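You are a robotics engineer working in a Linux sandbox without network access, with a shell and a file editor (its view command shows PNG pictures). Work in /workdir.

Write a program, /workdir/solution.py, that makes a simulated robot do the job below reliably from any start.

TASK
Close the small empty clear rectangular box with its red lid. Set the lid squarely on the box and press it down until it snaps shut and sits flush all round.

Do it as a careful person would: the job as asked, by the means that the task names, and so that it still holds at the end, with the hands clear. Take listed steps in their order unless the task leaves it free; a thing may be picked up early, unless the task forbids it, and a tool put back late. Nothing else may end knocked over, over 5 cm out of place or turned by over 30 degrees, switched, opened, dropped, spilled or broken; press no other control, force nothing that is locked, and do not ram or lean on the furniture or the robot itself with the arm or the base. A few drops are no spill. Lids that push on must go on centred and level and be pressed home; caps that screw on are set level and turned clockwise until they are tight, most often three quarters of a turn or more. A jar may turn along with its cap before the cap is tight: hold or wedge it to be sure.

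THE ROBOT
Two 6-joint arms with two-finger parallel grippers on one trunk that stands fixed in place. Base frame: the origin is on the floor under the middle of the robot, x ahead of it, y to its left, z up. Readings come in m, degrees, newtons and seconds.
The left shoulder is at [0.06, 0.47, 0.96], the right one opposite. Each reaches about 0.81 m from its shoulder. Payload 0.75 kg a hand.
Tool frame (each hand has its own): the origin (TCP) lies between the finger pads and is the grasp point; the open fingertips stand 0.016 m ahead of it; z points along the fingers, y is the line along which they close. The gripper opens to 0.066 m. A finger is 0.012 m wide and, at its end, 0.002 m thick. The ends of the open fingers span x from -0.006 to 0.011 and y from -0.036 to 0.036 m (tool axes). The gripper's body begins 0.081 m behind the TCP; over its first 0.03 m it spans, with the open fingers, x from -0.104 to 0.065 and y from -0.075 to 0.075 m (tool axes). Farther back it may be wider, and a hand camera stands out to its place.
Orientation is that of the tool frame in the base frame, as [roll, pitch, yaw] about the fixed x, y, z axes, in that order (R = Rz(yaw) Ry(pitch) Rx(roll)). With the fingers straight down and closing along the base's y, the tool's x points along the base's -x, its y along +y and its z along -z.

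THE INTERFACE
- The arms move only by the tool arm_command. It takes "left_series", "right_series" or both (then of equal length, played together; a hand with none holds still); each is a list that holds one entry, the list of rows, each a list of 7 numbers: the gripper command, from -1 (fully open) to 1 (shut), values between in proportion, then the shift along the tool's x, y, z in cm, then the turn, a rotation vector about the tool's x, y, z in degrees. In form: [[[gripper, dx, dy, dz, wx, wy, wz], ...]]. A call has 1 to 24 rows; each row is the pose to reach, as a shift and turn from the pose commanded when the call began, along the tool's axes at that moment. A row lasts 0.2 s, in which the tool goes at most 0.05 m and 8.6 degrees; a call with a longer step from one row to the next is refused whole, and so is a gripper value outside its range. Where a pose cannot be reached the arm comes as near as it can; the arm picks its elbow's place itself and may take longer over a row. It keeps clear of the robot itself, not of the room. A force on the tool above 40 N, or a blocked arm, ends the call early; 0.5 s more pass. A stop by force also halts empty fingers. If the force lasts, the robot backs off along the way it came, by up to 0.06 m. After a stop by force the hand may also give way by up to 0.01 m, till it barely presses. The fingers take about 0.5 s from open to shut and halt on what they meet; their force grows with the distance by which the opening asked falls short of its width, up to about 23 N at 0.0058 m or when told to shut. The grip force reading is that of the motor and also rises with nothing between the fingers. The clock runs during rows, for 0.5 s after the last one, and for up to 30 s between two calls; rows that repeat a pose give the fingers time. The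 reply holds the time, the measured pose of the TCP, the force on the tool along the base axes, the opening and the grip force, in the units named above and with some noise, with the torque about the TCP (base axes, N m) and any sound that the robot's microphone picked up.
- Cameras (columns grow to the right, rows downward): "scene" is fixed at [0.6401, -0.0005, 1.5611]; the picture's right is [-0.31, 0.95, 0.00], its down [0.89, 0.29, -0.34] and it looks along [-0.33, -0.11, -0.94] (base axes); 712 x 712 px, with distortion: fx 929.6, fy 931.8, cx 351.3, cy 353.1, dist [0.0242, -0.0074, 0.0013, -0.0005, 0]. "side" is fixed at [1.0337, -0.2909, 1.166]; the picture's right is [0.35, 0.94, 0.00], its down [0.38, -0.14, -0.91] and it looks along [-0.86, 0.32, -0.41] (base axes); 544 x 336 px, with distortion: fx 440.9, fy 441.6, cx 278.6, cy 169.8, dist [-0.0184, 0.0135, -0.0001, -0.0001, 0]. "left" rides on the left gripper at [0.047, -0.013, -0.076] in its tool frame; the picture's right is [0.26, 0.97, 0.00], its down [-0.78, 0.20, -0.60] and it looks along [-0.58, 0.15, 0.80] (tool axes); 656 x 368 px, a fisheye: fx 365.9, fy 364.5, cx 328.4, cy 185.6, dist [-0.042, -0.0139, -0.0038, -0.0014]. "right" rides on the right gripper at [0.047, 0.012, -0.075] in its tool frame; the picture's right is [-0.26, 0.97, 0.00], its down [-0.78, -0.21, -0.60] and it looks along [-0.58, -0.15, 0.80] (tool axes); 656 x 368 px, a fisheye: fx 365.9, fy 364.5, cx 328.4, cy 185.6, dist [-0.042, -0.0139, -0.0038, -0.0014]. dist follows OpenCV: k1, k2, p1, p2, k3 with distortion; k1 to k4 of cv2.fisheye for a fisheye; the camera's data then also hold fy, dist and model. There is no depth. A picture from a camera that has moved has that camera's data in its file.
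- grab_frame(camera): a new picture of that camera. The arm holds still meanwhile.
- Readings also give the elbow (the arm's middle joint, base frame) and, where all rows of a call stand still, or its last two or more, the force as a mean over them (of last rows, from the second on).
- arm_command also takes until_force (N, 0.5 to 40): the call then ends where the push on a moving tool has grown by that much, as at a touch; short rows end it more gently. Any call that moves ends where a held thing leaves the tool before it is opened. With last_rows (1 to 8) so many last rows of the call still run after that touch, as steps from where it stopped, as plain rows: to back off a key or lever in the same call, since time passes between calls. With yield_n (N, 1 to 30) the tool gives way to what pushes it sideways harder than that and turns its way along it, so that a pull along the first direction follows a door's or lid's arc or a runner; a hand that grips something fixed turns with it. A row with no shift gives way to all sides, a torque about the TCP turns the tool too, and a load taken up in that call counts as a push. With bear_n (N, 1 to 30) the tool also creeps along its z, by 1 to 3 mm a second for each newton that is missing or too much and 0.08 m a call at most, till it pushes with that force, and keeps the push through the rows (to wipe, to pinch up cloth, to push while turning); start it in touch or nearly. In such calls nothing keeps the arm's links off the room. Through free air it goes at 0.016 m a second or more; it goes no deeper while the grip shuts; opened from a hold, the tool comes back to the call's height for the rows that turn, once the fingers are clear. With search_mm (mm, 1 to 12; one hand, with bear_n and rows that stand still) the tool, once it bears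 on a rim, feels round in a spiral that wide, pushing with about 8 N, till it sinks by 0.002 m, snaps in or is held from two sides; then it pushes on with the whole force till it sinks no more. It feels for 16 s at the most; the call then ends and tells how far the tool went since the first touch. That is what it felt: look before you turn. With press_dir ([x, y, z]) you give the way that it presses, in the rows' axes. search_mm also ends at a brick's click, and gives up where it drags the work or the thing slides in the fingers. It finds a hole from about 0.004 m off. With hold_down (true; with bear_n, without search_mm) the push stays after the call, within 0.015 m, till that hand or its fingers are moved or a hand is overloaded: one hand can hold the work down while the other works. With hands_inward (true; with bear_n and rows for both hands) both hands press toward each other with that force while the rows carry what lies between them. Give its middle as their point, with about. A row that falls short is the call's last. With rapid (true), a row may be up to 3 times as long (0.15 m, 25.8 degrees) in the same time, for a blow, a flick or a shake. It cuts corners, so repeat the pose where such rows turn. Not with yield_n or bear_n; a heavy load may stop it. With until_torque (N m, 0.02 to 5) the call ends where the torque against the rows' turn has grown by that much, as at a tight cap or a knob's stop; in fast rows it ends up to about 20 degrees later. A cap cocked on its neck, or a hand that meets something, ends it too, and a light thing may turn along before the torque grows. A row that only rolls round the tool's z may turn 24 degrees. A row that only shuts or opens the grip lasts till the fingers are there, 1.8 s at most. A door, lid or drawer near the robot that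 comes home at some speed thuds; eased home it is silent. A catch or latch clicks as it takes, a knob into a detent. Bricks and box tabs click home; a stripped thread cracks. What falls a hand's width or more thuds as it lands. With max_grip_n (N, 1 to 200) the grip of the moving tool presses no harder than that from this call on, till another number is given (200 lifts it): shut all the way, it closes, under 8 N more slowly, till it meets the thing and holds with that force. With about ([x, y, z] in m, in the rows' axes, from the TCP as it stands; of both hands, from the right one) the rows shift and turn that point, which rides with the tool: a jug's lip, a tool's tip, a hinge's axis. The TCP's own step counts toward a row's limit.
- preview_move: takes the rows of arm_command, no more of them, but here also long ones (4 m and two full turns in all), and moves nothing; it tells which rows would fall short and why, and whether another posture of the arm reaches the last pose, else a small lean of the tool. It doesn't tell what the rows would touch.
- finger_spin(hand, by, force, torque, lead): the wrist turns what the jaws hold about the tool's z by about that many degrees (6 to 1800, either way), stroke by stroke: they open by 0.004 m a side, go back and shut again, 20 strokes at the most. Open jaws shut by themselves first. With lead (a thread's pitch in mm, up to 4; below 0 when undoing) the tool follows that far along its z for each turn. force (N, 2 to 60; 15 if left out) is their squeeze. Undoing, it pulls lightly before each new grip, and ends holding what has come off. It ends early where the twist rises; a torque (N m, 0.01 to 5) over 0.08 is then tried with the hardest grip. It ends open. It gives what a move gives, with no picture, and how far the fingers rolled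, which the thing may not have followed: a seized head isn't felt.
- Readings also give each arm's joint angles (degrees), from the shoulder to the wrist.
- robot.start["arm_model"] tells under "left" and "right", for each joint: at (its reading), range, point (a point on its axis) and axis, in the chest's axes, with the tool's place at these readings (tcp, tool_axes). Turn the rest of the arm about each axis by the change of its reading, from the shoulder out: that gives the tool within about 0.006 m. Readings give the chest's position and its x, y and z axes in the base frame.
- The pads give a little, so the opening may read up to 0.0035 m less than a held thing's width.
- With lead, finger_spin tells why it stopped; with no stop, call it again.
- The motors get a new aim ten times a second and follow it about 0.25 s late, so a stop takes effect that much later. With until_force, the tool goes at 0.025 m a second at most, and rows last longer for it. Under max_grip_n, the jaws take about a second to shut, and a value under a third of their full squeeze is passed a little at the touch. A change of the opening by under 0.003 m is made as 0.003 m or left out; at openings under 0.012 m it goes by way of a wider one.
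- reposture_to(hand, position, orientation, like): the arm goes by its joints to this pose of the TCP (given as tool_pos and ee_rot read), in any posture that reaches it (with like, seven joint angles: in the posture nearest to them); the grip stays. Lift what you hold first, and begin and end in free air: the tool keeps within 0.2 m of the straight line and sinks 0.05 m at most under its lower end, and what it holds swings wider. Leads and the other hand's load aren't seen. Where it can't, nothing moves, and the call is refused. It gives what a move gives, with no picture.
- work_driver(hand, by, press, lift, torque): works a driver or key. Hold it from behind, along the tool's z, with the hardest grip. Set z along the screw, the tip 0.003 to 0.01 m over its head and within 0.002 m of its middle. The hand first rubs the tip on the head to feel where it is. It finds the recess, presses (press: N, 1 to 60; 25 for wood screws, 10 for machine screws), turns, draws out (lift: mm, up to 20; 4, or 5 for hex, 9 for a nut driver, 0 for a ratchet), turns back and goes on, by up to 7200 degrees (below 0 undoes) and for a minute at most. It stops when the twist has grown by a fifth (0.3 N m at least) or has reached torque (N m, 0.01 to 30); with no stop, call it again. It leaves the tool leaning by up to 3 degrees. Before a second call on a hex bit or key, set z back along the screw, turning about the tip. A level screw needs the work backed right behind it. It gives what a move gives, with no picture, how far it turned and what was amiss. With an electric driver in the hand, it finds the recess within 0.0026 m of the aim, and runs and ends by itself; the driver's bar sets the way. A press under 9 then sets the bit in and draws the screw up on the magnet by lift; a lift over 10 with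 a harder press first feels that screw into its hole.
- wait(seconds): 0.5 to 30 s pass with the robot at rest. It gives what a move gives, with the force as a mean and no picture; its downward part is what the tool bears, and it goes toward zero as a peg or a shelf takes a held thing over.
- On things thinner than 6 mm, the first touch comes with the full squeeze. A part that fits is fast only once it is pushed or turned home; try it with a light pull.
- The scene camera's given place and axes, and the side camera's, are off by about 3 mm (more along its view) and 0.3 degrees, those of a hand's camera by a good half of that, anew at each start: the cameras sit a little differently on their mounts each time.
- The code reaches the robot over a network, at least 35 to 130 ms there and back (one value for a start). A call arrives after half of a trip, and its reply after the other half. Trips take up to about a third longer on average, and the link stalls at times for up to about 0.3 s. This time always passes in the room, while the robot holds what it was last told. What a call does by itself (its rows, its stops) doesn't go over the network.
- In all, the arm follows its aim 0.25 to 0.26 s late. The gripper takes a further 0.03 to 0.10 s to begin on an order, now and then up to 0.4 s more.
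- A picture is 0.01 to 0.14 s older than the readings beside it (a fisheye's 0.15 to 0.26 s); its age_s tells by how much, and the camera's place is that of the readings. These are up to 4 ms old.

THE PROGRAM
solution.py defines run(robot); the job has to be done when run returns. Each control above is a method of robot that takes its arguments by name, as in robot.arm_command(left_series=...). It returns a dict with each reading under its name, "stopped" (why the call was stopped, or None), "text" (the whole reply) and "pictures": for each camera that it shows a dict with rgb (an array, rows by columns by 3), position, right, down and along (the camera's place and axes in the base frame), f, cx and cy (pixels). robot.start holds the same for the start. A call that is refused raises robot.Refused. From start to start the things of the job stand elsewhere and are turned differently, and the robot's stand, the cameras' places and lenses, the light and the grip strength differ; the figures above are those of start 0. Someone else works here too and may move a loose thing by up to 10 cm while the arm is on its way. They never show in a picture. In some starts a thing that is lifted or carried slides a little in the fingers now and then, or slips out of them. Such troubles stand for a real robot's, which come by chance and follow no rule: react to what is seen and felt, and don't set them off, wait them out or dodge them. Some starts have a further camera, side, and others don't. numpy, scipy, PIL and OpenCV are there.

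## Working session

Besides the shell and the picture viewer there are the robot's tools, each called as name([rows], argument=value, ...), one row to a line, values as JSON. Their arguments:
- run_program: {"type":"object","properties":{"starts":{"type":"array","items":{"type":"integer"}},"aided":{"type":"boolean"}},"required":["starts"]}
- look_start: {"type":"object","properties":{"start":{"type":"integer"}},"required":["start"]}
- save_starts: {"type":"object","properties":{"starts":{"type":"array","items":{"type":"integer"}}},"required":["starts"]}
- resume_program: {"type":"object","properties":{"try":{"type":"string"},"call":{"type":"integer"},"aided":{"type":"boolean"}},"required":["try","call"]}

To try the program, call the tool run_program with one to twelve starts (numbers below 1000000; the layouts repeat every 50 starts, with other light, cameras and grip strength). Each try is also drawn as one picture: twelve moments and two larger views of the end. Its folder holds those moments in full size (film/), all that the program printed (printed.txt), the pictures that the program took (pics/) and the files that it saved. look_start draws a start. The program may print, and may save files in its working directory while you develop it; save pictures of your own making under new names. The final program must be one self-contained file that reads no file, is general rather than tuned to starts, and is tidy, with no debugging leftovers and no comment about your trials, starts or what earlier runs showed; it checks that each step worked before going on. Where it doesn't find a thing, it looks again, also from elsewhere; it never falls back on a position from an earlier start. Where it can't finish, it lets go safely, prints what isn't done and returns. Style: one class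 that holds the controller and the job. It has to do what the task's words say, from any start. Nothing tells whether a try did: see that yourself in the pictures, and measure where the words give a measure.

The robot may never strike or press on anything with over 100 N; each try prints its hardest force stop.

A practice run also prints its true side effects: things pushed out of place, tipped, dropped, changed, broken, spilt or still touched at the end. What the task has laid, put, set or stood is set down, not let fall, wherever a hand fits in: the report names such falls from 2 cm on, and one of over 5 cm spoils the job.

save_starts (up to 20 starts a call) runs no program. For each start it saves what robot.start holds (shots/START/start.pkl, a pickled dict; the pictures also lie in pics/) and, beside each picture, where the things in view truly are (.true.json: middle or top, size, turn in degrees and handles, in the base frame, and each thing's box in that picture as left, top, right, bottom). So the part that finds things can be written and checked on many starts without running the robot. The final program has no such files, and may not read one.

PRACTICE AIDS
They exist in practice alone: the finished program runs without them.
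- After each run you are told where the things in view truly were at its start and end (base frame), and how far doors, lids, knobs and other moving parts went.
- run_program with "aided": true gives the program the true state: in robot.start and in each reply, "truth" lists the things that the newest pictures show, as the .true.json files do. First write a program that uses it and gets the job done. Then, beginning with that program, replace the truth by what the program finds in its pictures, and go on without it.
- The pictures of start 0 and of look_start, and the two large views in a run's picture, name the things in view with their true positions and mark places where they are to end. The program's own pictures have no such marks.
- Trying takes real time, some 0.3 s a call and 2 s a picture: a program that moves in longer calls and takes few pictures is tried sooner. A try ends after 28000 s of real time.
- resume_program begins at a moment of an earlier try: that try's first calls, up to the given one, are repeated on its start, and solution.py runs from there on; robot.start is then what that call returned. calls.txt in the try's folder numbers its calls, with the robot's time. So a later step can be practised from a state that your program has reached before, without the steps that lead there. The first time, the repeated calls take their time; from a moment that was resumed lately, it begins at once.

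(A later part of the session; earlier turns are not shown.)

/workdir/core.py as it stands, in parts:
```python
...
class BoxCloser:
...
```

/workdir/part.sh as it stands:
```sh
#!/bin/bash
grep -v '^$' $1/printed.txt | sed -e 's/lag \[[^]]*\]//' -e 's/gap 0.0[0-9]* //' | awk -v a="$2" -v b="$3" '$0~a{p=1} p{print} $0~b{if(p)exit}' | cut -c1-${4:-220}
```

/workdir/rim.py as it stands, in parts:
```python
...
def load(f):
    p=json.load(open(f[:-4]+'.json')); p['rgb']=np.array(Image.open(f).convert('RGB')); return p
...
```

```bash
cd /workdir && ls runs/021_start28/pics | head -20; python3 mont.py v/a.png 2 712 runs/021_start28/pics/00[0-9]_scene.png runs/021_start28/pics/001_side.png 2>&1 | tail -3; cat mont.py; ./part.sh runs/021_start19 '== hand_over' '== recover' 210 | grep -v '^  held'
```

```text
000_left.json
000_left.png
000_right.json
000_right.png
000_scene.json
000_scene.png
000_side.json
000_side.png
004_scene.json
004_scene.png
005_side.json
005_side.png
008_right.json
008_right.png
011_right.json
011_right.png
015_right.json
015_right.png
019_left.json
019_left.png
    if size: ims=[cv2.resize(i,(size,int(size*i.shape[0]/i.shape[1])),interpolation=cv2.INTER_AREA if size<i.shape[1] else cv2.INTER_CUBIC) for i in ims]
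                                              ^^^^^^^
AttributeError: 'NoneType' object has no attribute 'shape'
import sys, cv2, numpy as np
def mont(files, out, cols, size=None, labels=None):
    ims=[cv2.imread(f) if isinstance(f,str) else f for f in files]
    if size: ims=[cv2.resize(i,(size,int(size*i.shape[0]/i.shape[1])),interpolation=cv2.INTER_AREA if size<i.shape[1] else cv2.INTER_CUBIC) for i in ims]
    h=max(i.shape[0] for i in ims); w=max(i.shape[1] for i in ims)
    rows=(len(ims)+cols-1)//cols
    M=np.zeros((rows*h,cols*w,3),np.uint8)
    for k,i in enumerate(ims):
        i=np.ascontiguousarray(i)
        if labels: cv2.putText(i,str(labels[k]),(4,16),0,0.5,(0,255,255),1)
        M[k//cols*h:k//cols*h+i.shape[0],k%cols*w:k%cols*w+i.shape[1]]=i
    cv2.imwrite(out,M)
if __name__=='__main__':
    mont(sys.argv[4:],sys.argv[1],int(sys.argv[2]),int(sys.argv[3]),[f.split('/')[-1][:-4] for f in sys.argv[4:]])
== hand_over call 31 t 51.1 right [0.45   0.     0.8376] rpy [  0.   0. 100.] left 14
== carry call 31 t 51.1 right [0.45   0.     0.8376] rpy [  0.   0. 100.]
    32 r err [ 2.  -1.5  0.9  0.1 -0.  -0.2] q [ 27.  28. 102.  26.  21. -40.] F [13.8, 8.3, -6.6]   box [0.465, 0.116, 0.75] 150.0 t0 lid [0.574, -0.138, 0.853] -138.0 t10
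  [33] lid right share 0.68 [ 0.574 -0.139  0.839] rpy [  0.2 -10.3  43.1] d [-0.1  0.3  0.4  0.3 -0.1  0.1]  box [0.465, 0.116, 0.75] 150.0 t0 lid [0.574, -0.138, 0.853] -138.0 t10
    34 r err [ 1.1 -2.6 -0.8 -0.5 -0.2 -0.6] q [ 30.  31.  92.  27.  39. -62.] F [-14.4, -8.1, 2.0]   box [0.465, 0.116, 0.75] 150.0 t0 lid [0.515, -0.071, 0.849] -110.0 t4
  [35] lid right share 0.57 [ 0.5127 -0.072   0.8363] rpy [-1.9 -4.5 71. ] d [-0.1 -0.3  0.1 -0.2 -0.3 -0.2]  box [0.465, 0.116, 0.75] 150.0 t0 lid [0.515, -0.071, 0.849] -110.0 t4
    36 r err [ 3.1 -3.7 -1.4 -0.8 -0.2 -0.9] q [ 36.  42.  69.  22.  62. -75.] F [-16.8, -12.7, 0.3]   box [0.465, 0.116, 0.75] 150.0 t0 lid [0.458, -0.003, 0.845] -83.0 t3
  [37] lid right share 0.71 [ 0.4544 -0.0036  0.8342] rpy [-0.1  1.1 99. ] d [ 0.1 -0.  -0.7 -0.2 -0.1 -0.1]  box [0.465, 0.116, 0.75] 150.0 t0 lid [0.458, -0.003, 0.845] -83.0 t3
  [38] lid scene share 0.80 [ 0.4543 -0.0047  0.837 ] rpy [-2.6  2.9 96.9] d [-0.1 -1.1  2.8 -1.4 -2.8 -2.1]  box [0.465, 0.116, 0.75] 150.0 t0 lid [0.458, -0.003, 0.845] -83.0 t3
     cal right [ 0.7 -0.7  1.5 -1.2 -3.   2.6] rest [ 1.3  7.5 -0.2  1.1  0.1  0.2]
    39 r err [ 3.7 -4.8 -2.1 -1.4 -0.5 -1. ] q [ 35.  44.  65.  24.  65. -78.] F [-17.9, -12.2, -0.5]  
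    40 r err [ 2.  -3.1 -0.7 -0.8 -0.1 -0.6] q [ 35.  44.  66.  25.  65. -78.] F [12.2, 7.7, -4.2]  
    41 r err [ 0.5 -1.1  0.2 -0.5 -0.2 -0.2] q [ 35.  44.  66.  26.  65. -79.] F [12.0, 8.6, -3.6]  
== take call 41 t 66.8 left [ 0.4509 -0.0011  0.8372] rpy [  0.1  -0.5 -80.2] 14 0.001 0.0015
    42 l err [-0.3  0.4 -2.9  0.5  0.1  0.1] q [ 41.  28.  76.  10.  65. -42.] F [-14.9, 13.0, -1.4]   box [0.465, 0.116, 0.75] 150.0 t0 lid [0.454, 0.001, 0.846] -80.0 t2
    43 l err [ 1.7 -0.3 -0.7  0.3 -0.2 -0.1] q [ 41.  29.  78.  10.  62. -43.] F [3.6, -3.9, 6.5]   box [0.465, 0.116, 0.75] 150.0 t0 lid [0.454, 0.001, 0.846] -80.0 t2
  [44] lid left share 0.95 [0.4565 0.0052 0.8357] rpy [ -2.9   0.1 -77. ] d [ 5.6  6.3 -1.4 -0.   3.   3.2]  box [0.465, 0.116, 0.75] 150.0 t0 lid [0.454, 0.001, 0.846] -80.0 t2
     cal left [ 1.1 -0.3  0.4 -1.4 -1.6 -2. ] rest [ 1.1 -2.9  0.4 -0.4 -0.2  0.1]
    45 l err [ 1.1  0.1 -0.8  0.2 -0.2 -0.3] q [ 40.  33.  79.  12.  59. -42.] F [0.2, -1.5, 5.1]  
  [46] lid left share 0.90 [ 0.4495 -0.0013  0.8378] rpy [  0.1  -0.5 -80.3] d [-1.4 -0.3  0.6 -0.  -0.  -0. ]  box [0.465, 0.116, 0.75] 150.0 t0 lid [0.454, 0.002, 0.847] -79.0 t2
     cal left [ 1.  -0.2  0.3 -1.4 -1.6 -2. ] rest [ 1.  -2.4  0.5 -0.4 -0.2  0.1]
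    48 l err [-0.1  0.4 -0.7  0.2  0.   0.1] q [ 40.  35.  80.  12.  56. -42.] F [4.4, -3.6, 5.2]  
  [49] lid left share 0.82 [ 0.4503 -0.0012  0.8379] rpy [  0.1  -0.5 -80.3] d [-0.6 -0.1  0.7 -0.1  0.  -0.1]  box [0.465, 0.116, 0.75] 150.0 t0 lid [0.454, 0.002, 0.847] -79.0 t2
     cal left [ 1.  -0.2  0.3 -1.5 -1.7 -2. ] rest [ 0.9 -2.2  0.6 -0.4 -0.2  0.1]
    50 l err [-0.7  1.2 -0.1  0.2  0.2  0.1] q [ 41.  36.  79.  13.  56. -42.] F [-13.2, 11.9, 2.0]  
    51 l err [ 0.6 -0.3 -0.6  0.   0.   0.1] q [ 41.  36.  79.  13.  56. -42.] F [-14.3, 12.7, 0.7]  
    52 l err [-0.5 -0.5 -0.3 -0.2 -0.1  0.1] q [ 41.  37.  78.  13.  56. -42.] F [-15.6, 15.1, 0.4]   box [0.465, 0.116, 0.75] 150.0 t0 lid [0.454, 0.002, 0.848] -79.0 t1
    53 l err [-1.1 -0.7  0.6 -0.2 -0.   0. ] q [ 41.  37.  77.  13.  56. -41.] F [-14.9, 12.8, 1.0]   box [0.465, 0.116, 0.75] 150.0 t0 lid [0.454, 0.002, 0.848] -79.0 t1
  [55] lid left share 0.71 [ 0.4511 -0.0015  0.8387] rpy [  0.4  -0.6 -79.9] d [-0.1  1.   0.6  0.1 -0.3  0. ]  box [0.465, 0.116, 0.75] 150.0 t0 lid [0.454, 0.002, 0.849] -79.0 t1
== let_go call 55 t 87.2 right
    57 r err [ 1.6 -0.3 -1.3 -0.1  0.  -0.2] q [ 33.  42.  67.  26.  67. -81.] F [17.8, 14.0, -4.3]   box [0.465, 0.116, 0.75] 150.0 t0 lid [0.454, 0.001, 0.848] -79.0 t1
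    58 r err [ 1.1 -1.5 -1.  -0.1 -0.   0.3] q [ 33.  38.  61.  24.  76. -76.] F [2.5, 3.0, -7.7]   box [0.465, 0.116, 0.75] 150.0 t0 lid [0.454, 0.0, 0.848] -79.0 t1
    59 r err [-1.2 -1.1  3.5  0.7 -1.1  0. ] q [  3. -17. 115.   1.  81.   3.] F [11.9, 0.6, 1.7]   box [0.465, 0.116, 0.75] 150.0 t0 lid [0.454, 0.0, 0.848] -79.0 t1
== deliver call 59 t 97.6 left
  [60] lid left share 0.72 [ 0.4505 -0.0029  0.8376] rpy [  0.7  -0.4 -80.1] d [-0.1  0.3 -0.6  0.2 -0.1  0. ]  box [0.465, 0.116, 0.75] 150.0 t0 lid [0.454, 0.0, 0.848] -79.0 t1
== put call 60 t 97.6 left [0.4622 0.115  0.7676] rpy [  0.    0.  -29.9]
== carry call 60 t 97.6 left [0.4649 0.1134 0.8383] rpy [  0.  -10.  -29.9]
    61 l err [-0.4  1.  -4.6  0.4  0.1  0.2] q [ 39.  36.  86.  25.  44. -53.] F [17.1, -13.5, 0.4]   box [0.465, 0.116, 0.75] 150.0 t0 lid [0.454, 0.002, 0.843] -79.0 t10
  [62] lid left share 0.68 [ 0.4502 -0.0022  0.8326] rpy [ -0.   -9.7 -79.9] d [-0.1 -0.2  0.2 -0.1 -0.1  0. ]  box [0.465, 0.116, 0.75] 150.0 t0 lid [0.454, 0.002, 0.843] -79.0 t10
    63 l err [-0.7 -0.4 -1.7 -0.2  0.2  0. ] q [ 41.  26. 104.  15.  29. -22.] F [14.4, -10.4, -1.3]   box [0.465, 0.116, 0.75] 150.0 t0 lid [0.46, 0.061, 0.845] -54.0 t10
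  [64] lid left share 0.63 [0.457  0.0554 0.8364] rpy [ -0.9 -10.1 -55.2] d [-0.   0.5  0.1 -0.5  0.5 -0.4]  box [0.465, 0.116, 0.75] 150.0 t0 lid [0.46, 0.061, 0.845] -54.0 t10
    65 l err [-1.  -0.6 -0.3 -0.2  0.  -0.3] q [ 45.  20. 113. -14.  26.  31.] F [12.4, -11.1, -2.5]   box [0.465, 0.116, 0.75] 150.0 t0 lid [0.466, 0.12, 0.845] -28.0 t9
  [66] lid left share 0.74 [0.4637 0.1134 0.8384] rpy [  0.1  -9.8 -30.1] d [-0.   0.9  0.2  0.4  0.1  0.1]  box [0.465, 0.116, 0.75] 150.0 t0 lid [0.466, 0.12, 0.845] -28.0 t9
  [67] lid scene share 0.72 [0.4611 0.1198 0.8326] rpy [  2.4 -12.3 -29.2] d [-2.6  6.4 -5.8  0.8 -3.3  1.4]  box [0.465, 0.116, 0.75] 150.0 t0 lid [0.465, 0.12, 0.845] -28.0 t9
     cal left [ 1.1  0.3  1.4 -6.  -3.4  2.4] rest [ 6.2 -3.4  2.  -1.9 -1.7 -0.2]
    68 l err [-0.3  0.4  0.1 -0.2 -0.2 -0. ] q [ 44.  20. 110.  -2.  29.  19.] F [-3.0, 1.1, -3.4]  
  [69] lid left share 0.69 [0.4655 0.1128 0.8334] rpy [ -0.4  -6.5 -29.8] d [ 1.1 -0.8 -5.4  1.6  3.4  0.1]  box [0.465, 0.116, 0.75] 150.0 t0 lid [0.469, 0.11, 0.847] -30.0 t5
  BOXFIT left wide share 0.95 d [ 4.5  6.7 -1.6  2.  -3.2  0.7] rel [ 5.5 -4.3 67.7 -3.7 -4.7 -0.4] true [ 6.4 -3.3 66.5] yaw 0.0 tilt 5
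    70 l err [-0.7 -0.2  0.8 -0.3  0.1  0.2] q [ 45.  23. 112. -23.  22.  39.] F [2.5, -1.3, 5.3]  
  [71] lid left share 0.72 [0.4764 0.1123 0.8221] rpy [  3.2 -11.8 -29.7] d [ 0.1 -0.1  0.2  0.2 -0.1  0. ]  box [0.465, 0.116, 0.75] 150.0 t0 lid [0.483, 0.115, 0.835] -29.0 t9
  BOXFIT left near share 0.61 d [-10.8  -0.7   8.    0.3   0.2  -0. ] rel [ 23.4   5.4  47.3  -0.3 -10.3   0.2] true [16.2  7.9 54.5] yaw 1.0 tilt 9
== find_box_again call 71 t 110.3 left
    72 l err [-1.6 -0.8  0.5  0.1 -0.  -0.3] q [ 45.   9. 105.  -8.  42.  22.] F [-0.2, -0.2, -10.7]   box [0.465, 0.116, 0.75] 150.0 t0 lid [0.472, 0.108, 0.96] -31.0 t8
    73 l err [ 0.8 -0.5  5.9 -0.6 -0.6 -0. ] q [ 73.   8. 105.  -9.  42.  23.] F [1.8, -5.2, -1.5]   box [0.465, 0.116, 0.75] 150.0 t0 lid [0.254, -0.046, 0.968] -59.0 t9
  box [0.4622 0.114  0.7676] rpy [  0.    0.  150.3]
    75 l err [ 1.6 -1.7  4.6 -0.5 -0.5  0. ] q [ 45.   8. 104.  -9.  42.  23.] F [4.6, -6.2, -4.7]   box [0.465, 0.116, 0.75] 150.0 t0 lid [0.474, 0.106, 0.973] -31.0 t9
== deliver call 75 t 120.8 left
  [76] lid left share 0.71 [0.4766 0.1092 0.9601] rpy [  3.3 -13.1 -29.8] d [-0.5  0.1  0.2  0.1  0.2  0.1]  box [0.465, 0.116, 0.75] 150.0 t0 lid [0.474, 0.106, 0.973] -31.0 t9
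== put call 76 t 120.8 left [0.4622 0.114  0.7676] rpy [  0.    0.  -29.7]
== carry call 76 t 120.8 left [0.4609 0.1148 0.8383] rpy [  0.  -10.  -29.7]
    77 l err [-0.5 -0.1  0.6  0.1 -0.2 -0. ] q [ 43.  21. 111.  -7.  24.  23.] F [1.4, -3.4, 5.4]   box [0.465, 0.116, 0.75] 150.0 t0 lid [0.482, 0.108, 0.844] -30.0 t4
  [78] lid left share 0.32 [0.4758 0.1085 0.8383] rpy [ -0.4 -11.  -30.4] d [-0.2 -0.4 -0.  -1.  -0.5 -0.6]  box [0.465, 0.116, 0.75] 150.0 t0 lid [0.482, 0.108, 0.844] -30.0 t4
  [78] lid left share 0.72 [0.4768 0.1085 0.8312] rpy [  0.1  -5.4 -29.8] d [ 0.8 -0.4 -7.1  2.2  4.1  0.1]  box [0.465, 0.116, 0.75] 150.0 t0 lid [0.482, 0.108, 0.844] -30.0 t4
    79 l err [-0.  -0.4  1.1 -0.1  0.  -0.2] q [ 45.  18. 118. -22.  17.  39.] F [12.4, -10.9, -6.8]   box [0.465, 0.116, 0.75] 150.0 t0 lid [0.47, 0.118, 0.853] -29.0 t8
  [80] lid left share 0.74 [0.4612 0.1141 0.8399] rpy [  0.1 -10.2 -29.9] d [ 0.3 -0.3  0.5 -0.  -0.2 -0.1]  box [0.465, 0.116, 0.75] 150.0 t0 lid [0.47, 0.118, 0.853] -29.0 t8
  [81] lid scene share 0.78 [0.4654 0.1171 0.8417] rpy [  0.4 -11.4 -29.9] d [ 4.1  3.   1.8 -0.3 -1.2  0.1]  box [0.465, 0.116, 0.75] 150.0 t0 lid [0.47, 0.118, 0.853] -29.0 t8
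     cal left [ 0.5  0.3  1.2 -5.9 -3.6  1.7] rest [ 7.8 -3.   2.9 -2.1 -2.4 -0.1]
    82 l err [ 0.1 -0.4  0.5  0.  -0.4 -0.1] q [ 46.  18. 117. -19.  18.  36.] F [-9.5, 10.6, 1.5]  
  [83] lid left share 0.74 [0.4612 0.1143 0.8385] rpy [  0.1 -10.2 -30. ] d [ 0.5  0.3 -0.7  0.   0.1 -0.1]  box [0.465, 0.116, 0.75] 150.0 t0 lid [0.464, 0.114, 0.85] -29.0 t6
  BOXFIT left wide share 0.85 d [ 4.7  2.4  1.3 -0.7 -4.6 -0.7] rel [ 1.4 -2.8 69.8 -1.5 -5.9  0.6] true [ 0.2 -2.2 69.5] yaw 1.0 tilt 6
    84 l err [-0.7  0.2 -0.2 -0.1  0.2  0.1] q [ 46.  22. 118. -53.  13.  69.] F [1.6, -1.1, 3.4]  
  [85] lid left share 0.74 [0.4711 0.1121 0.824 ] rpy [  1.5 -14.3 -30.5] d [-0.  -0.2 -0.  -0.  -0.1  0.1]  box [0.465, 0.116, 0.75] 150.0 t0 lid [0.481, 0.117, 0.839] -29.0 t11
  BOXFIT left near share 0.71 d [-7.1 -4.1 -4.9  0.4 -0.   0.8] rel [ 14.2   7.4  58.9  -0.6 -10.1  -0.4] true [13.4  8.8 58.5] yaw 1.0 tilt 11
    86 l err [ 1.   0.7 -0.1  0.   0.3 -0.1] q [ 48.  23. 122. -84.  13. 103.] F [2.7, -1.5, 3.9]  
    87 l err [ 3.  -5.6 10.6 -1.1 -0.8 -0.1] q [ 48.  25. 122. -99.  14. 118.] F [-9.6, 11.3, 16.9]  
    88 l err [ 3.5 -6.  10.3 -1.5 -1.2 -0.1] q [  48.   25.  122. -102.   14.  121.] F [-0.3, -0.7, 18.6]  
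    89 l err [ 3.  -5.5  9.7 -1.2 -1.1  0.1] q [  48.   25.  122. -101.   14.  120.] F [-5.2, 0.9, 22.8]  
Trouble: something holds the left arm back
== recover call 89 t 138.6
```

```bash
cd /workdir && python3 mont.py v/a.png 3 600 runs/021_start28/pics/000_scene.png runs/021_start28/pics/004_scene.png runs/021_start28/pics/005_side.png runs/021_start28/pics/{008_right,011_right,015_right,019_left}.png $(ls runs/021_start28/pics/*left.png | sed -n 3,4p); python3 - <<'E'
from dev import *
d=pickle.load(open('shots/0/start.pkl','rb'))
class R: start=d
b=BoxCloser(R)
for a in b.arms: print(a.name,a.axes,a.points,a.zero,a.limits.T)
E
./part.sh runs/021_start17 '== put call 39' '== recover call 79' 210 | grep -v '^  held'
```

```text
right [[ 0.      0.      1.    ]
 [-0.6597  0.7515  0.    ]
 [-0.6597  0.7515  0.    ]
 [ 0.7444  0.6535 -0.1373]
 [-0.6597  0.7516  0.0007]
 [-0.0084 -0.0064 -0.9999]] [[ 0.0599 -0.47    0.9119]
 [ 0.0599 -0.47    0.96  ]
 [ 0.145  -0.3953  1.2441]
 [ 0.2939 -0.2646  1.2167]
 [ 0.3683 -0.1993  1.2029]
 [ 0.3674 -0.1999  1.0982]] [41.28 10.5  87.4   0.04 82.71 41.12] [[-175. -104.    2. -175. -105. -175.]
 [ 175.   70.  178.  175.  126.  175.]]
left [[ 0.      0.     -1.    ]
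 [ 0.8004  0.5994  0.    ]
 [ 0.8004  0.5994  0.    ]
 [-0.5961  0.7961  0.1045]
 [ 0.8005  0.5994  0.0007]
 [ 0.0074 -0.0111  0.9999]] [[0.0599 0.47   0.912 ]
 [0.0599 0.47   0.96  ]
 [0.1632 0.3321 1.2127]
 [0.2824 0.1729 1.1918]
 [0.342  0.0933 1.1814]
 [0.3412 0.0945 1.0766]] [53.17 23.05 72.94 -0.04 84.77 53.01] [[-175. -104.    2. -175. -105. -175.]
 [ 175.   70.  178.  175.  126.  175.]]
== put call 39 t 62.9 right [0.366  0.0925 0.7693] rpy [  0.    0.  125.2]
== carry call 39 t 62.9 right [0.3688 0.0886 0.8401] rpy [  0.  -10.  125.2]
    40 r err [-0.2 -1.3 -1.9 -0.6  0.  -0.2] q [ 42.  61.  41.  39.  77. -86.] F [27.1, 23.7, -5.1]   box [0.37, 0.093, 0.75] 126.0 t0 lid [0.372, 0.09, 0.838] -55.0 t11
  [41] lid right share 0.72 [0.3693 0.0901 0.8367] rpy [  0.3  -9.5 124.4] d [ 0.2  0.3 -0.   0.  -0.   0.1]  box [0.37, 0.093, 0.75] 126.0 t0 lid [0.372, 0.09, 0.838] -55.0 t11
    42 r err [ 2.4  1.7  7.2  0.1 -0.8 -0.2] q [ 41.  61.  40.  39.  78. -87.] F [3.4, 5.1, -3.9]   box [0.37, 0.093, 0.75] 126.0 t0 lid [0.374, 0.091, 0.848] -54.0 t12
  [43] lid right share 0.72 [0.3713 0.091  0.8471] rpy [ -0.7  -9.7 125.1] d [-0.3  0.3  0.3  0.   0.1  0. ]  box [0.37, 0.093, 0.75] 126.0 t0 lid [0.374, 0.091, 0.848] -54.0 t12
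  [44] lid scene share 0.78 [0.3701 0.0916 0.8432] rpy [ -2.3 -12.7 125. ] d [-1.2  0.7 -3.9  3.3  0.5 -0.4]  box [0.37, 0.093, 0.75] 126.0 t0 lid [0.374, 0.091, 0.848] -54.0 t12
     cal right [ 1.7 -0.2  0.7 -4.6 -2.1 -2.8] rest [-0.7  8.3  2.1  1.1  0.4 -0. ]
    45 r err [ 1.6  0.4  3.8  0.2 -0.2 -0.3] q [ 42.  62.  34.  36.  82. -84.] F [-27.4, -25.0, 0.1]  
    46 r err [-0.4 -0.  -3.4 -0.3  0.1 -0.4] q [ 42.  63.  35.  36.  81. -84.] F [1.0, -0.2, 2.5]  
    47 r err [-0.5 -0.2 -1.7 -0.5  0.1 -0.4] q [ 42.  63.  35.  36.  82. -83.] F [-23.2, -20.7, 0.3]  
  [48] lid right share 0.71 [0.3687 0.088  0.838 ] rpy [  0.4  -9.7 124.7] d [-0.1 -0.7 -0.  -0.  -0.   0. ]  box [0.37, 0.093, 0.75] 126.0 t0 lid [0.373, 0.088, 0.842] -55.0 t9
  BOXFIT right wide share 0.95 d [ 3.5  2.   6.2  2.2 -2.7 -1.2] rel [-4.7  0.4 62.6  3.9 -9.5  0.4] true [-5.8  0.3 61.5] yaw -1.0 tilt 9
    49 r err [ 1.7 -0.2  1.3 -0.2 -0.4  0.2] q [ 43.  59.  43.  36.  73. -86.] F [23.2, 20.4, -5.5]  
  [50] lid right share 0.71 [0.3647 0.0988 0.8309] rpy [ -3.8  -9.8 124.9] d [ 0.3  0.5 -0.1  0.  -0.   0. ]  box [0.37, 0.093, 0.75] 126.0 t0 lid [0.368, 0.099, 0.835] -54.0 t9
  BOXFIT right near share 0.86 d [ 0.1 -0.8 -0.3 -0.1  0.1 -0.1] rel [ 7.1 -2.1 55.6 -0.4 -9.6  0.3] true [ 6.1 -1.7 54.5] yaw 0.0 tilt 9
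    51 r err [-0.3 -1.8 -2.8 -0.2 -0.  -0. ] q [ 41.  60.  47.  38.  71. -90.] F [4.6, 3.8, 3.5]  
    52 r err [-1.3 -1.7 -2.6 -0.3  0.2 -0. ] q [ 41.  60.  47.  38.  71. -90.] F [-22.1, -20.2, 2.1]  
    53 r err [ 0.5  0.5  1.6  0.1 -0.1 -0. ] q [ 41.  60.  45.  38.  72. -89.] F [-23.1, -21.1, 1.8]  
    54 r err [ 2.2  2.5  3.5  0.4 -0.4  0.2] q [ 41.  62.  44.  38.  71. -90.] F [-5.3, -6.9, 4.3]  
    55 r err [ 1.   2.1  3.4  0.4 -0.5  0.2] q [ 41.  62.  45.  38.  70. -91.] F [28.4, 24.9, -8.1]  
    56 r err [-1.2 -0.3 -1.  -0.   0.2  0.1] q [ 41.  62.  46.  38.  70. -90.] F [-6.6, -5.2, 3.0]  
    57 r err [-1.4 -2.3 -3.3 -0.2  0.5 -0.2] q [ 42.  63.  45.  38.  70. -89.] F [-4.5, -5.9, 3.6]   box [0.368, 0.094, 0.75] 125.0 t0 lid [0.369, 0.093, 0.794] -55.0 t10
    58 r err [-3.6 -1.8 -1.4 -0.3  0.8  0.3] q [ 46.  63.  40.  26.  73. -80.] F [-24.3, -24.5, 3.7]   box [0.367, 0.094, 0.75] 125.0 t0 lid [0.368, 0.094, 0.786] -56.0 t3
== let_go call 58 t 88.8 right
    60 r err [ 1.   1.1  3.5  0.2 -0.1 -0.2] q [ 44.  60.  42.  25.  74. -81.] F [7.8, 8.4, -7.2]   box [0.367, 0.094, 0.75] 125.0 t0 lid [0.368, 0.094, 0.785] -56.0 t4
== survey call 60 t 92.5
    61 r err [ 3.6 -0.4  6.2  0.7 -0.3  0. ] q [ 44.  41.  55.  25.  79. -79.] F [21.9, 20.3, -0.8]   box [0.367, 0.094, 0.75] 125.0 t0 lid [0.368, 0.094, 0.785] -56.0 t4
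    62 r err [-1.2  0.6  6.1  1.6 -1.7  0.2] q [  3. -18. 115.   2.  81.   3.] F [14.3, 0.9, 3.2]   box [0.367, 0.094, 0.75] 125.0 t0 lid [0.368, 0.094, 0.785] -56.0 t4
  [63] lid scene share 0.99 [0.3638 0.0938 0.7778] rpy [ -1.1  -4.3 124.3] d [-0.2 -0.2 -1.   4.2  1.5  1.2]  box [0.367, 0.094, 0.75] 125.0 t0 lid [0.368, 0.094, 0.785] -56.0 t4
== press call 63 t 99.2
    64 l err [ 1.7  1.9 -4.8  0.3  0.3  0.2] q [ 51.   6. 110.   0.  44.  -0.] F [-6.9, 10.4, -0.1]   box [0.367, 0.094, 0.75] 125.0 t0 lid [0.368, 0.094, 0.785] -56.0 t4
    65 l err [ 1.9  1.  -3.3 -0.  -0.   0.3] q [ 51.  12. 116.   0.  32.  -0.] F [2.8, -0.8, 7.1]   box [0.367, 0.094, 0.75] 125.0 t0 lid [0.368, 0.094, 0.785] -56.0 t4
  [66] lid left share 0.61 [0.3689 0.1011 0.771 ] rpy [  2.   -5.6 126.7] d [5.1 7.3 1.7 3.4 4.9 2.5]  box [0.367, 0.094, 0.75] 125.0 t0 lid [0.368, 0.094, 0.785] -56.0 t4
     cal left [ 1.1 -0.7  3.4 -1.3 -6.9 -0.8] rest [ 9.1 -2.7  0.2 -0.5 -1.5  0. ]
    67 l err [ 0.4  2.  -6.1  0.2 -0.   0.1] q [49. 29. 96.  2. 41. -1.] F [-9.7, 12.0, 2.4]  
    68 l err [ 1.7  0.1 -1.4  0.1 -0.   0.1] q [49. 29. 96.  2. 42. -1.] F [-0.6, 1.1, -8.8]  
    69 l err [ 0.7 -0.6  1.3 -0.1 -0.3 -0.1] q [49. 30. 96.  2. 39. -1.] F [3.5, -2.7, 5.4]  
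    70 l err [-0.8  1.6 -0.9  0.5  0.3 -0.1] q [49. 32. 97.  3. 38. -1.] F [-1.4, 3.4, 5.7]   box [0.367, 0.094, 0.75] 125.0 t0 lid [0.368, 0.094, 0.785] -56.0 t4
    71 l err [ 1.7 -1.8  2.8 -0.1 -0.3 -0.1] q [49. 32. 96.  2. 38. -1.] F [-5.7, 8.3, 6.6]   box [0.368, 0.093, 0.75] 124.0 t0 lid [0.369, 0.092, 0.785] -56.0 t4
    72 l err [ 3.9 -4.5  6.2 -1.2 -0.7  0.3] q [49. 32. 97.  3. 36. -1.] F [7.7, -11.8, 10.5]   box [0.368, 0.093, 0.75] 124.0 t0 lid [0.369, 0.092, 0.784] -56.0 t4
    73 l err [ 5.2 -6.2 10.5 -1.5 -1.3  0.3] q [49. 32. 97.  3. 35. -1.] F [10.7, -10.1, 14.0]   box [0.368, 0.093, 0.75] 124.0 t0 lid [0.369, 0.092, 0.784] -56.0 t4
    74 l err [ 5.9 -7.4 14.5 -2.1 -1.4  0.2] q [49. 31. 98.  3. 34. -1.] F [5.0, -9.6, 18.1]   box [0.368, 0.093, 0.75] 124.0 t0 lid [0.369, 0.092, 0.784] -56.0 t4
    75 l err [ 6.4 -8.1 18.6 -2.3 -1.6  0.3] q [49. 31. 98.  3. 34. -1.] F [-1.4, 2.3, 19.6]   box [0.368, 0.093, 0.75] 124.0 t0 lid [0.369, 0.092, 0.784] -56.0 t4
    76 l err [ 6.9 -8.7 22.8 -2.4 -1.7  0.3] q [49. 31. 98.  3. 33. -1.] F [2.1, -3.3, 28.9]   box [0.368, 0.093, 0.75] 124.0 t0 lid [0.369, 0.092, 0.784] -56.0 t4
    77 l err [ 7.4 -9.3 26.8 -2.7 -1.9  0.3] q [49. 31. 98.  3. 33. -1.] F [0.0, -0.9, 33.7]   box [0.368, 0.093, 0.75] 124.0 t0 lid [0.369, 0.092, 0.784] -56.0 t4
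    78 l err [  8.3 -10.4  31.   -2.9  -2.2   0.3] q [49. 31. 99.  3. 32. -1.] F [-6.5, 6.1, 36.5]   box [0.369, 0.092, 0.75] 125.0 t0 lid [0.37, 0.091, 0.784] -56.0 t4
    79 l err [ 0.3  0.9 -0.3 -0.   0.1  0.1] q [49. 28. 96.  3. 42. -1.] F [-0.2, 1.7, -8.4]   box [0.369, 0.092, 0.75] 125.0 t0 lid [0.37, 0.092, 0.784] -56.0 t4
Trouble: the lid does not snap
== recover call 79 t 125.8
```

View /workdir/v/a.png

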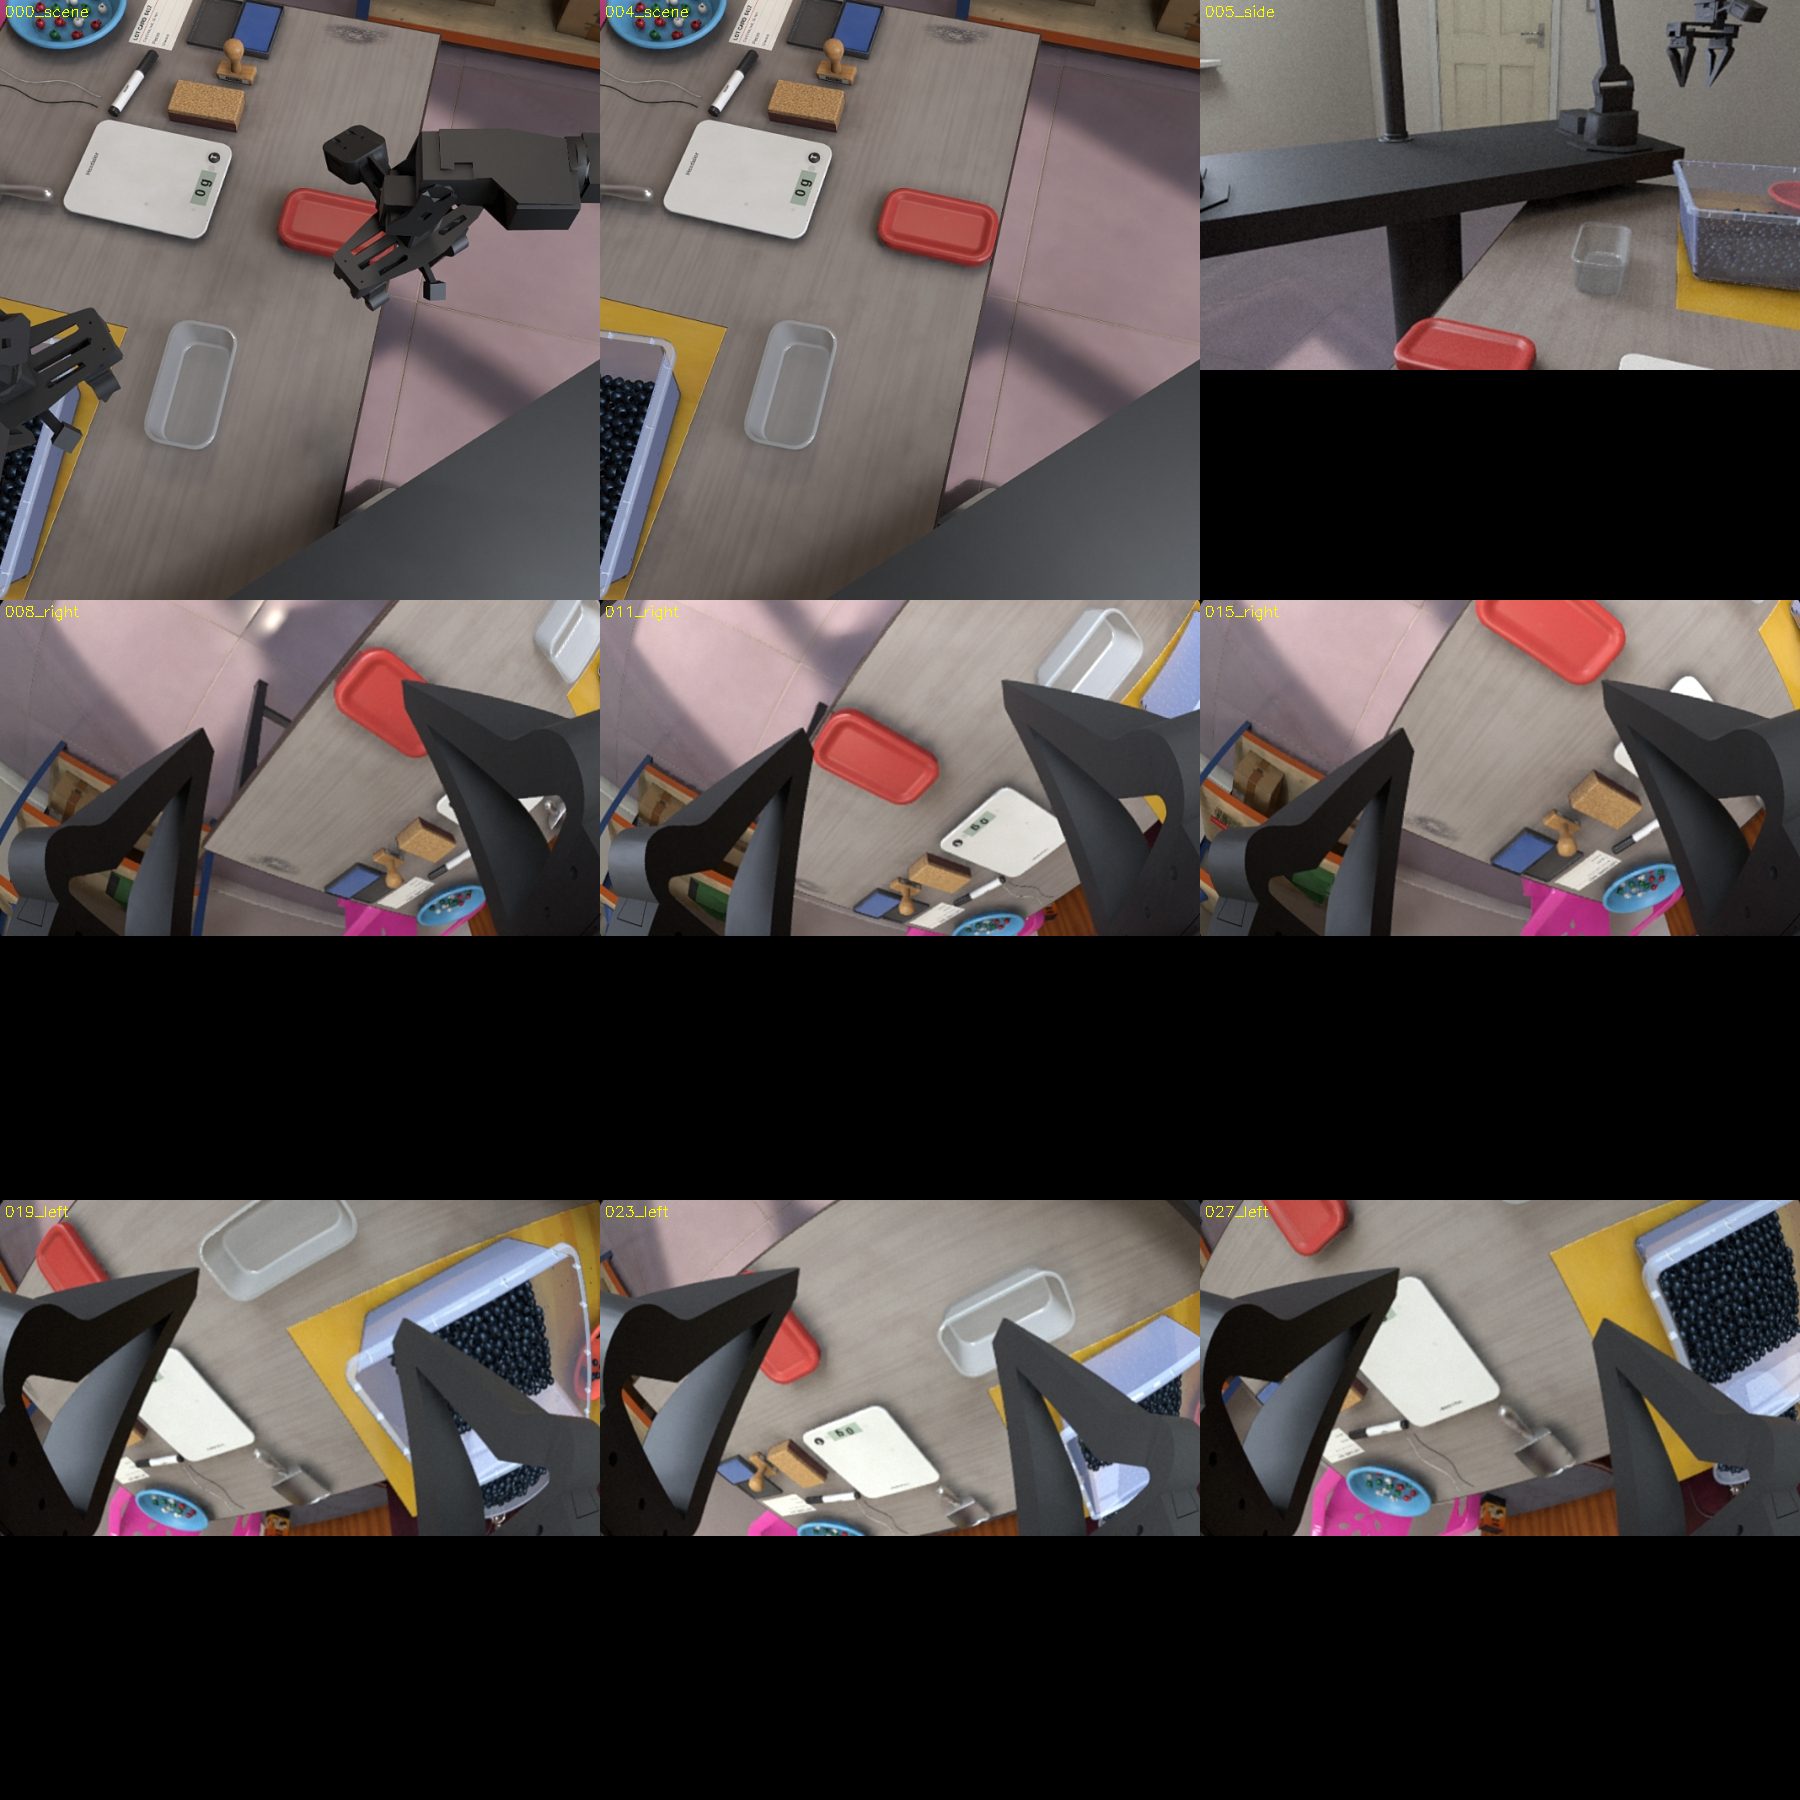

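save_starts(starts=[50,51,52,53,54,55,56,57,58,59,60,61,62,63,64,65,66,67,68,69])

```text
shots/50: start.pkl, pics/000_scene.true.json, pics/000_right.true.json, pics/000_left.true.json, pics/000_side.true.json
shots/51: start.pkl, pics/000_scene.true.json, pics/000_right.true.json, pics/000_left.true.json, pics/000_side.true.json
shots/52: start.pkl, pics/000_scene.true.json, pics/000_right.true.json, pics/000_left.true.json, pics/000_side.true.json
shots/53: start.pkl, pics/000_scene.true.json, pics/000_right.true.json, pics/000_left.true.json, pics/000_side.true.json
shots/54: start.pkl, pics/000_scene.true.json, pics/000_right.true.json, pics/000_left.true.json, pics/000_side.true.json
shots/55: start.pkl, pics/000_scene.true.json, pics/000_right.true.json, pics/000_left.true.json, pics/000_side.true.json
shots/56: start.pkl, pics/000_scene.true.json, pics/000_right.true.json, pics/000_left.true.json, pics/000_side.true.json
shots/57: start.pkl, pics/000_scene.true.json, pics/000_right.true.json, pics/000_left.true.json, pics/000_side.true.json
shots/58: start.pkl, pics/000_scene.true.json, pics/000_right.true.json, pics/000_left.true.json, pics/000_side.true.json
shots/59: start.pkl, pics/000_scene.true.json, pics/000_right.true.json, pics/000_left.true.json, pics/000_side.true.json
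shots/60: start.pkl, pics/000_scene.true.json, pics/000_right.true.json, pics/000_left.true.json, pics/000_side.true.json
shots/61: start.pkl, pics/000_scene.true.json, pics/000_right.true.json, pics/000_left.true.json, pics/000_side.true.json
shots/62: start.pkl, pics/000_scene.true.json, pics/000_right.true.json, pics/000_left.true.json, pics/000_side.true.json
shots/63: start.pkl, pics/000_scene.true.json, pics/000_right.true.json, pics/000_left.true.json, pics/000_side.true.json
shots/64: start.pkl, pics/000_scene.true.json, pics/000_right.true.json, pics/000_left.true.json, pics/000_side.true.json
shots/65: start.pkl, pics/000_scene.true.json, pics/000_right.true.json, pics/000_left.true.json, pics/000_side.true.json
shots/66: start.pkl, pics/000_scene.true.json, pics/000_right.true.json, pics/000_left.true.json, pics/000_side.true.json
shots/67: start.pkl, pics/000_scene.true.json, pics/000_right.true.json, pics/000_left.true.json, pics/000_side.true.json
shots/68: start.pkl, pics/000_scene.true.json, pics/000_right.true.json, pics/000_left.true.json, pics/000_side.true.json
shots/69: start.pkl, pics/000_scene.true.json, pics/000_right.true.json, pics/000_left.true.json, pics/000_side.true.json
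```

save_starts(starts=[70,71,72,73,74,75,76,77,78,79,107,114,125,128,157,164,175,178,207,228])

```text
shots/70: start.pkl, pics/000_scene.true.json, pics/000_right.true.json, pics/000_left.true.json, pics/000_side.true.json
shots/71: start.pkl, pics/000_scene.true.json, pics/000_right.true.json, pics/000_left.true.json, pics/000_side.true.json
shots/72: start.pkl, pics/000_scene.true.json, pics/000_right.true.json, pics/000_left.true.json, pics/000_side.true.json
shots/73: start.pkl, pics/000_scene.true.json, pics/000_right.true.json, pics/000_left.true.json, pics/000_side.true.json
shots/74: start.pkl, pics/000_scene.true.json, pics/000_right.true.json, pics/000_left.true.json, pics/000_side.true.json
shots/75: start.pkl, pics/000_scene.true.json, pics/000_right.true.json, pics/000_left.true.json, pics/000_side.true.json
shots/76: start.pkl, pics/000_scene.true.json, pics/000_right.true.json, pics/000_left.true.json, pics/000_side.true.json
shots/77: start.pkl, pics/000_scene.true.json, pics/000_right.true.json, pics/000_left.true.json, pics/000_side.true.json
shots/78: start.pkl, pics/000_scene.true.json, pics/000_right.true.json, pics/000_left.true.json, pics/000_side.true.json
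shots/79: start.pkl, pics/000_scene.true.json, pics/000_right.true.json, pics/000_left.true.json, pics/000_side.true.json
shots/107: start.pkl, pics/000_scene.true.json, pics/000_right.true.json, pics/000_left.true.json, pics/000_side.true.json
shots/114: start.pkl, pics/000_scene.true.json, pics/000_right.true.json, pics/000_left.true.json, pics/000_side.true.json
shots/125: start.pkl, pics/000_scene.true.json, pics/000_right.true.json, pics/000_left.true.json, pics/000_side.true.json
shots/128: start.pkl, pics/000_scene.true.json, pics/000_right.true.json, pics/000_left.true.json, pics/000_side.true.json
shots/157: start.pkl, pics/000_scene.true.json, pics/000_right.true.json, pics/000_left.true.json, pics/000_side.true.json
shots/164: start.pkl, pics/000_scene.true.json, pics/000_right.true.json, pics/000_left.true.json, pics/000_side.true.json
shots/175: start.pkl, pics/000_scene.true.json, pics/000_right.true.json, pics/000_left.true.json, pics/000_side.true.json
shots/178: start.pkl, pics/000_scene.true.json, pics/000_right.true.json, pics/000_left.true.json, pics/000_side.true.json
shots/207: start.pkl, pics/000_scene.true.json, pics/000_right.true.json, pics/000_left.true.json, pics/000_side.true.json
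shots/228: start.pkl, pics/000_scene.true.json, pics/000_right.true.json, pics/000_left.true.json, pics/000_side.true.json
```

```bash
cd /workdir && grep -v '^$' runs/021_start28/printed.txt | head -24 | cut -c1-200
```

```text
== survey call 0 t 0.0
    1 r err [-1.3 -0.6  1.6  1.3 -0.7 -0.2] q [  3. -17. 115.   1.  81.   3.] F [13.9, 2.1, 5.3] gap 0.066 lag [-0.15  0.15 -1.6   0.7  -0.1   0.5 ]  box [0.418, 0.185, 0.75] -42.0 t0
    2 l err [-0.5 -0.6  3.9 -0.4 -1.   0.2] q [  4. -17. 115.   0.  81.   4.] F [13.1, -2.3, 5.0] gap 0.066 lag [-0.15  0.15 -1.6   0.7  -0.1   0.5 ]  box [0.418, 0.185, 0.75] -42.0 t0
  [3] lid scene share 0.88 [ 0.5202 -0.1018  0.7523] rpy [ 3.1 -2.2 46.3] d [  8.2  -7.8 -19.2   3.8   0.7   1.3]  box [0.418, 0.185, 0.75] -42.0 t0
  box None
  box None
    5 r err [-1.6 -0.5 -1.4  0.8  0.3  0.1] q [38.  9. 85.  1. 86. 37.] F [-12.3, -10.0, -6.6] gap 0.066 lag [-0.15  0.15 -1.6   0.7  -0.1   0.5 ]  box [0.418, 0.185, 0.75] -42.0 t0 lid [0.53, -0.106,
  box None
    7 r err [-0.6  0.4 -0.2  0.2  0.2  0.3] q [57. 28. 56.  0. 96. 57.] F [-12.5, -20.8, -9.2] gap 0.066 lag [-0.15  0.15 -1.6   0.7  -0.1   0.5 ]  box [0.418, 0.185, 0.75] -42.0 t0 lid [0.53, -0.106,
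    8 r err [-0.9  0.8 -0.4  0.1  0.2  0.3] q [57. 30. 52.  0. 98. 57.] F [-12.7, -18.6, -8.5] gap 0.066 lag [-0.15  0.15 -1.6   0.7  -0.1   0.5 ]  box [0.418, 0.185, 0.75] -42.0 t0 lid [0.53, -0.106,
  box None
    10 r err [ 0.8 -0.7 -1.3  0.6  0.1 -0.2] q [34. 30. 57.  1. 94. 34.] F [13.7, 10.7, 1.6] gap 0.066 lag [-0.15  0.15 -1.6   0.7  -0.1   0.5 ]  box [0.418, 0.185, 0.75] -42.0 t0 lid [0.53, -0.106, 0
    11 r err [ 0.4  0.2 -1.7  0.6  0.5  0.2] q [ 34.  42.  31.   1. 107.  34.] F [-25.8, -18.8, -12.1] gap 0.066 lag [-0.15  0.15 -1.6   0.7  -0.1   0.5 ]  box [0.418, 0.185, 0.75] -42.0 t0 lid [0.53,
  box None
    13 r err [-0.8  0.1  0.7  1.4 -0.7 -0.4] q [  3. -17. 115.   1.  81.   3.] F [14.1, 2.0, 4.7] gap 0.066 lag [-0.15  0.15 -1.6   0.7  -0.1   0.5 ]  box [0.418, 0.185, 0.75] -42.0 t0
    14 l err [-0.1  0.1 -2.2  0.1  0.3 -0.3] q [38.  9. 84.  0. 87. 38.] F [-11.6, 10.3, -6.7] gap 0.066 lag [-0.15  0.15 -1.6   0.7  -0.1   0.5 ]  box [0.418, 0.185, 0.75] -42.0 t0
  box None
    16 l err [ 0.5 -0.3 -5.2  0.7 -0.  -0.2] q [57. 29. 56. -0. 96. 57.] F [-11.7, 19.7, -8.8] gap 0.066 lag [-0.15  0.15 -1.6   0.7  -0.1   0.5 ]  box [0.418, 0.185, 0.75] -42.0 t0 lid [0.53, -0.106,
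    17 l err [ 0.5 -0.2 -5.4  0.6 -0.1 -0.1] q [57. 30. 53. -0. 97. 57.] F [-13.0, 20.9, -10.2] gap 0.066 lag [-0.15  0.15 -1.6   0.7  -0.1   0.5 ]  box [0.418, 0.185, 0.75] -42.0 t0 lid [0.53, -0.106
  box None
    19 l err [ 2.1  0.2 -2.6  0.4  0.1  0.1] q [34. 30. 55. -0. 94. 34.] F [17.3, -12.4, 5.1] gap 0.066 lag [-0.15  0.15 -1.6   0.7  -0.1   0.5 ]  box [0.418, 0.185, 0.75] -42.0 t0 lid [0.53, -0.106, 
    20 l err [ 2.5 -0.  -4.8  0.5  0.1  0.1] q [ 34.  43.  30.  -0. 107.  34.] F [-19.0, 13.7, -7.9] gap 0.066 lag [-0.15  0.15 -1.6   0.7  -0.1   0.5 ]  box [0.418, 0.185, 0.75] -42.0 t0 lid [0.53, -
  box None
    22 l err [-1.5 -0.1  3.  -0.4 -1.  -0. ] q [  4. -17. 115.   0.  81.   4.] F [12.4, -3.0, 5.2] gap 0.066 lag [-0.15  0.15 -1.6   0.7  -0.1   0.5 ]  box [0.418, 0.185, 0.75] -42.0 t0
```

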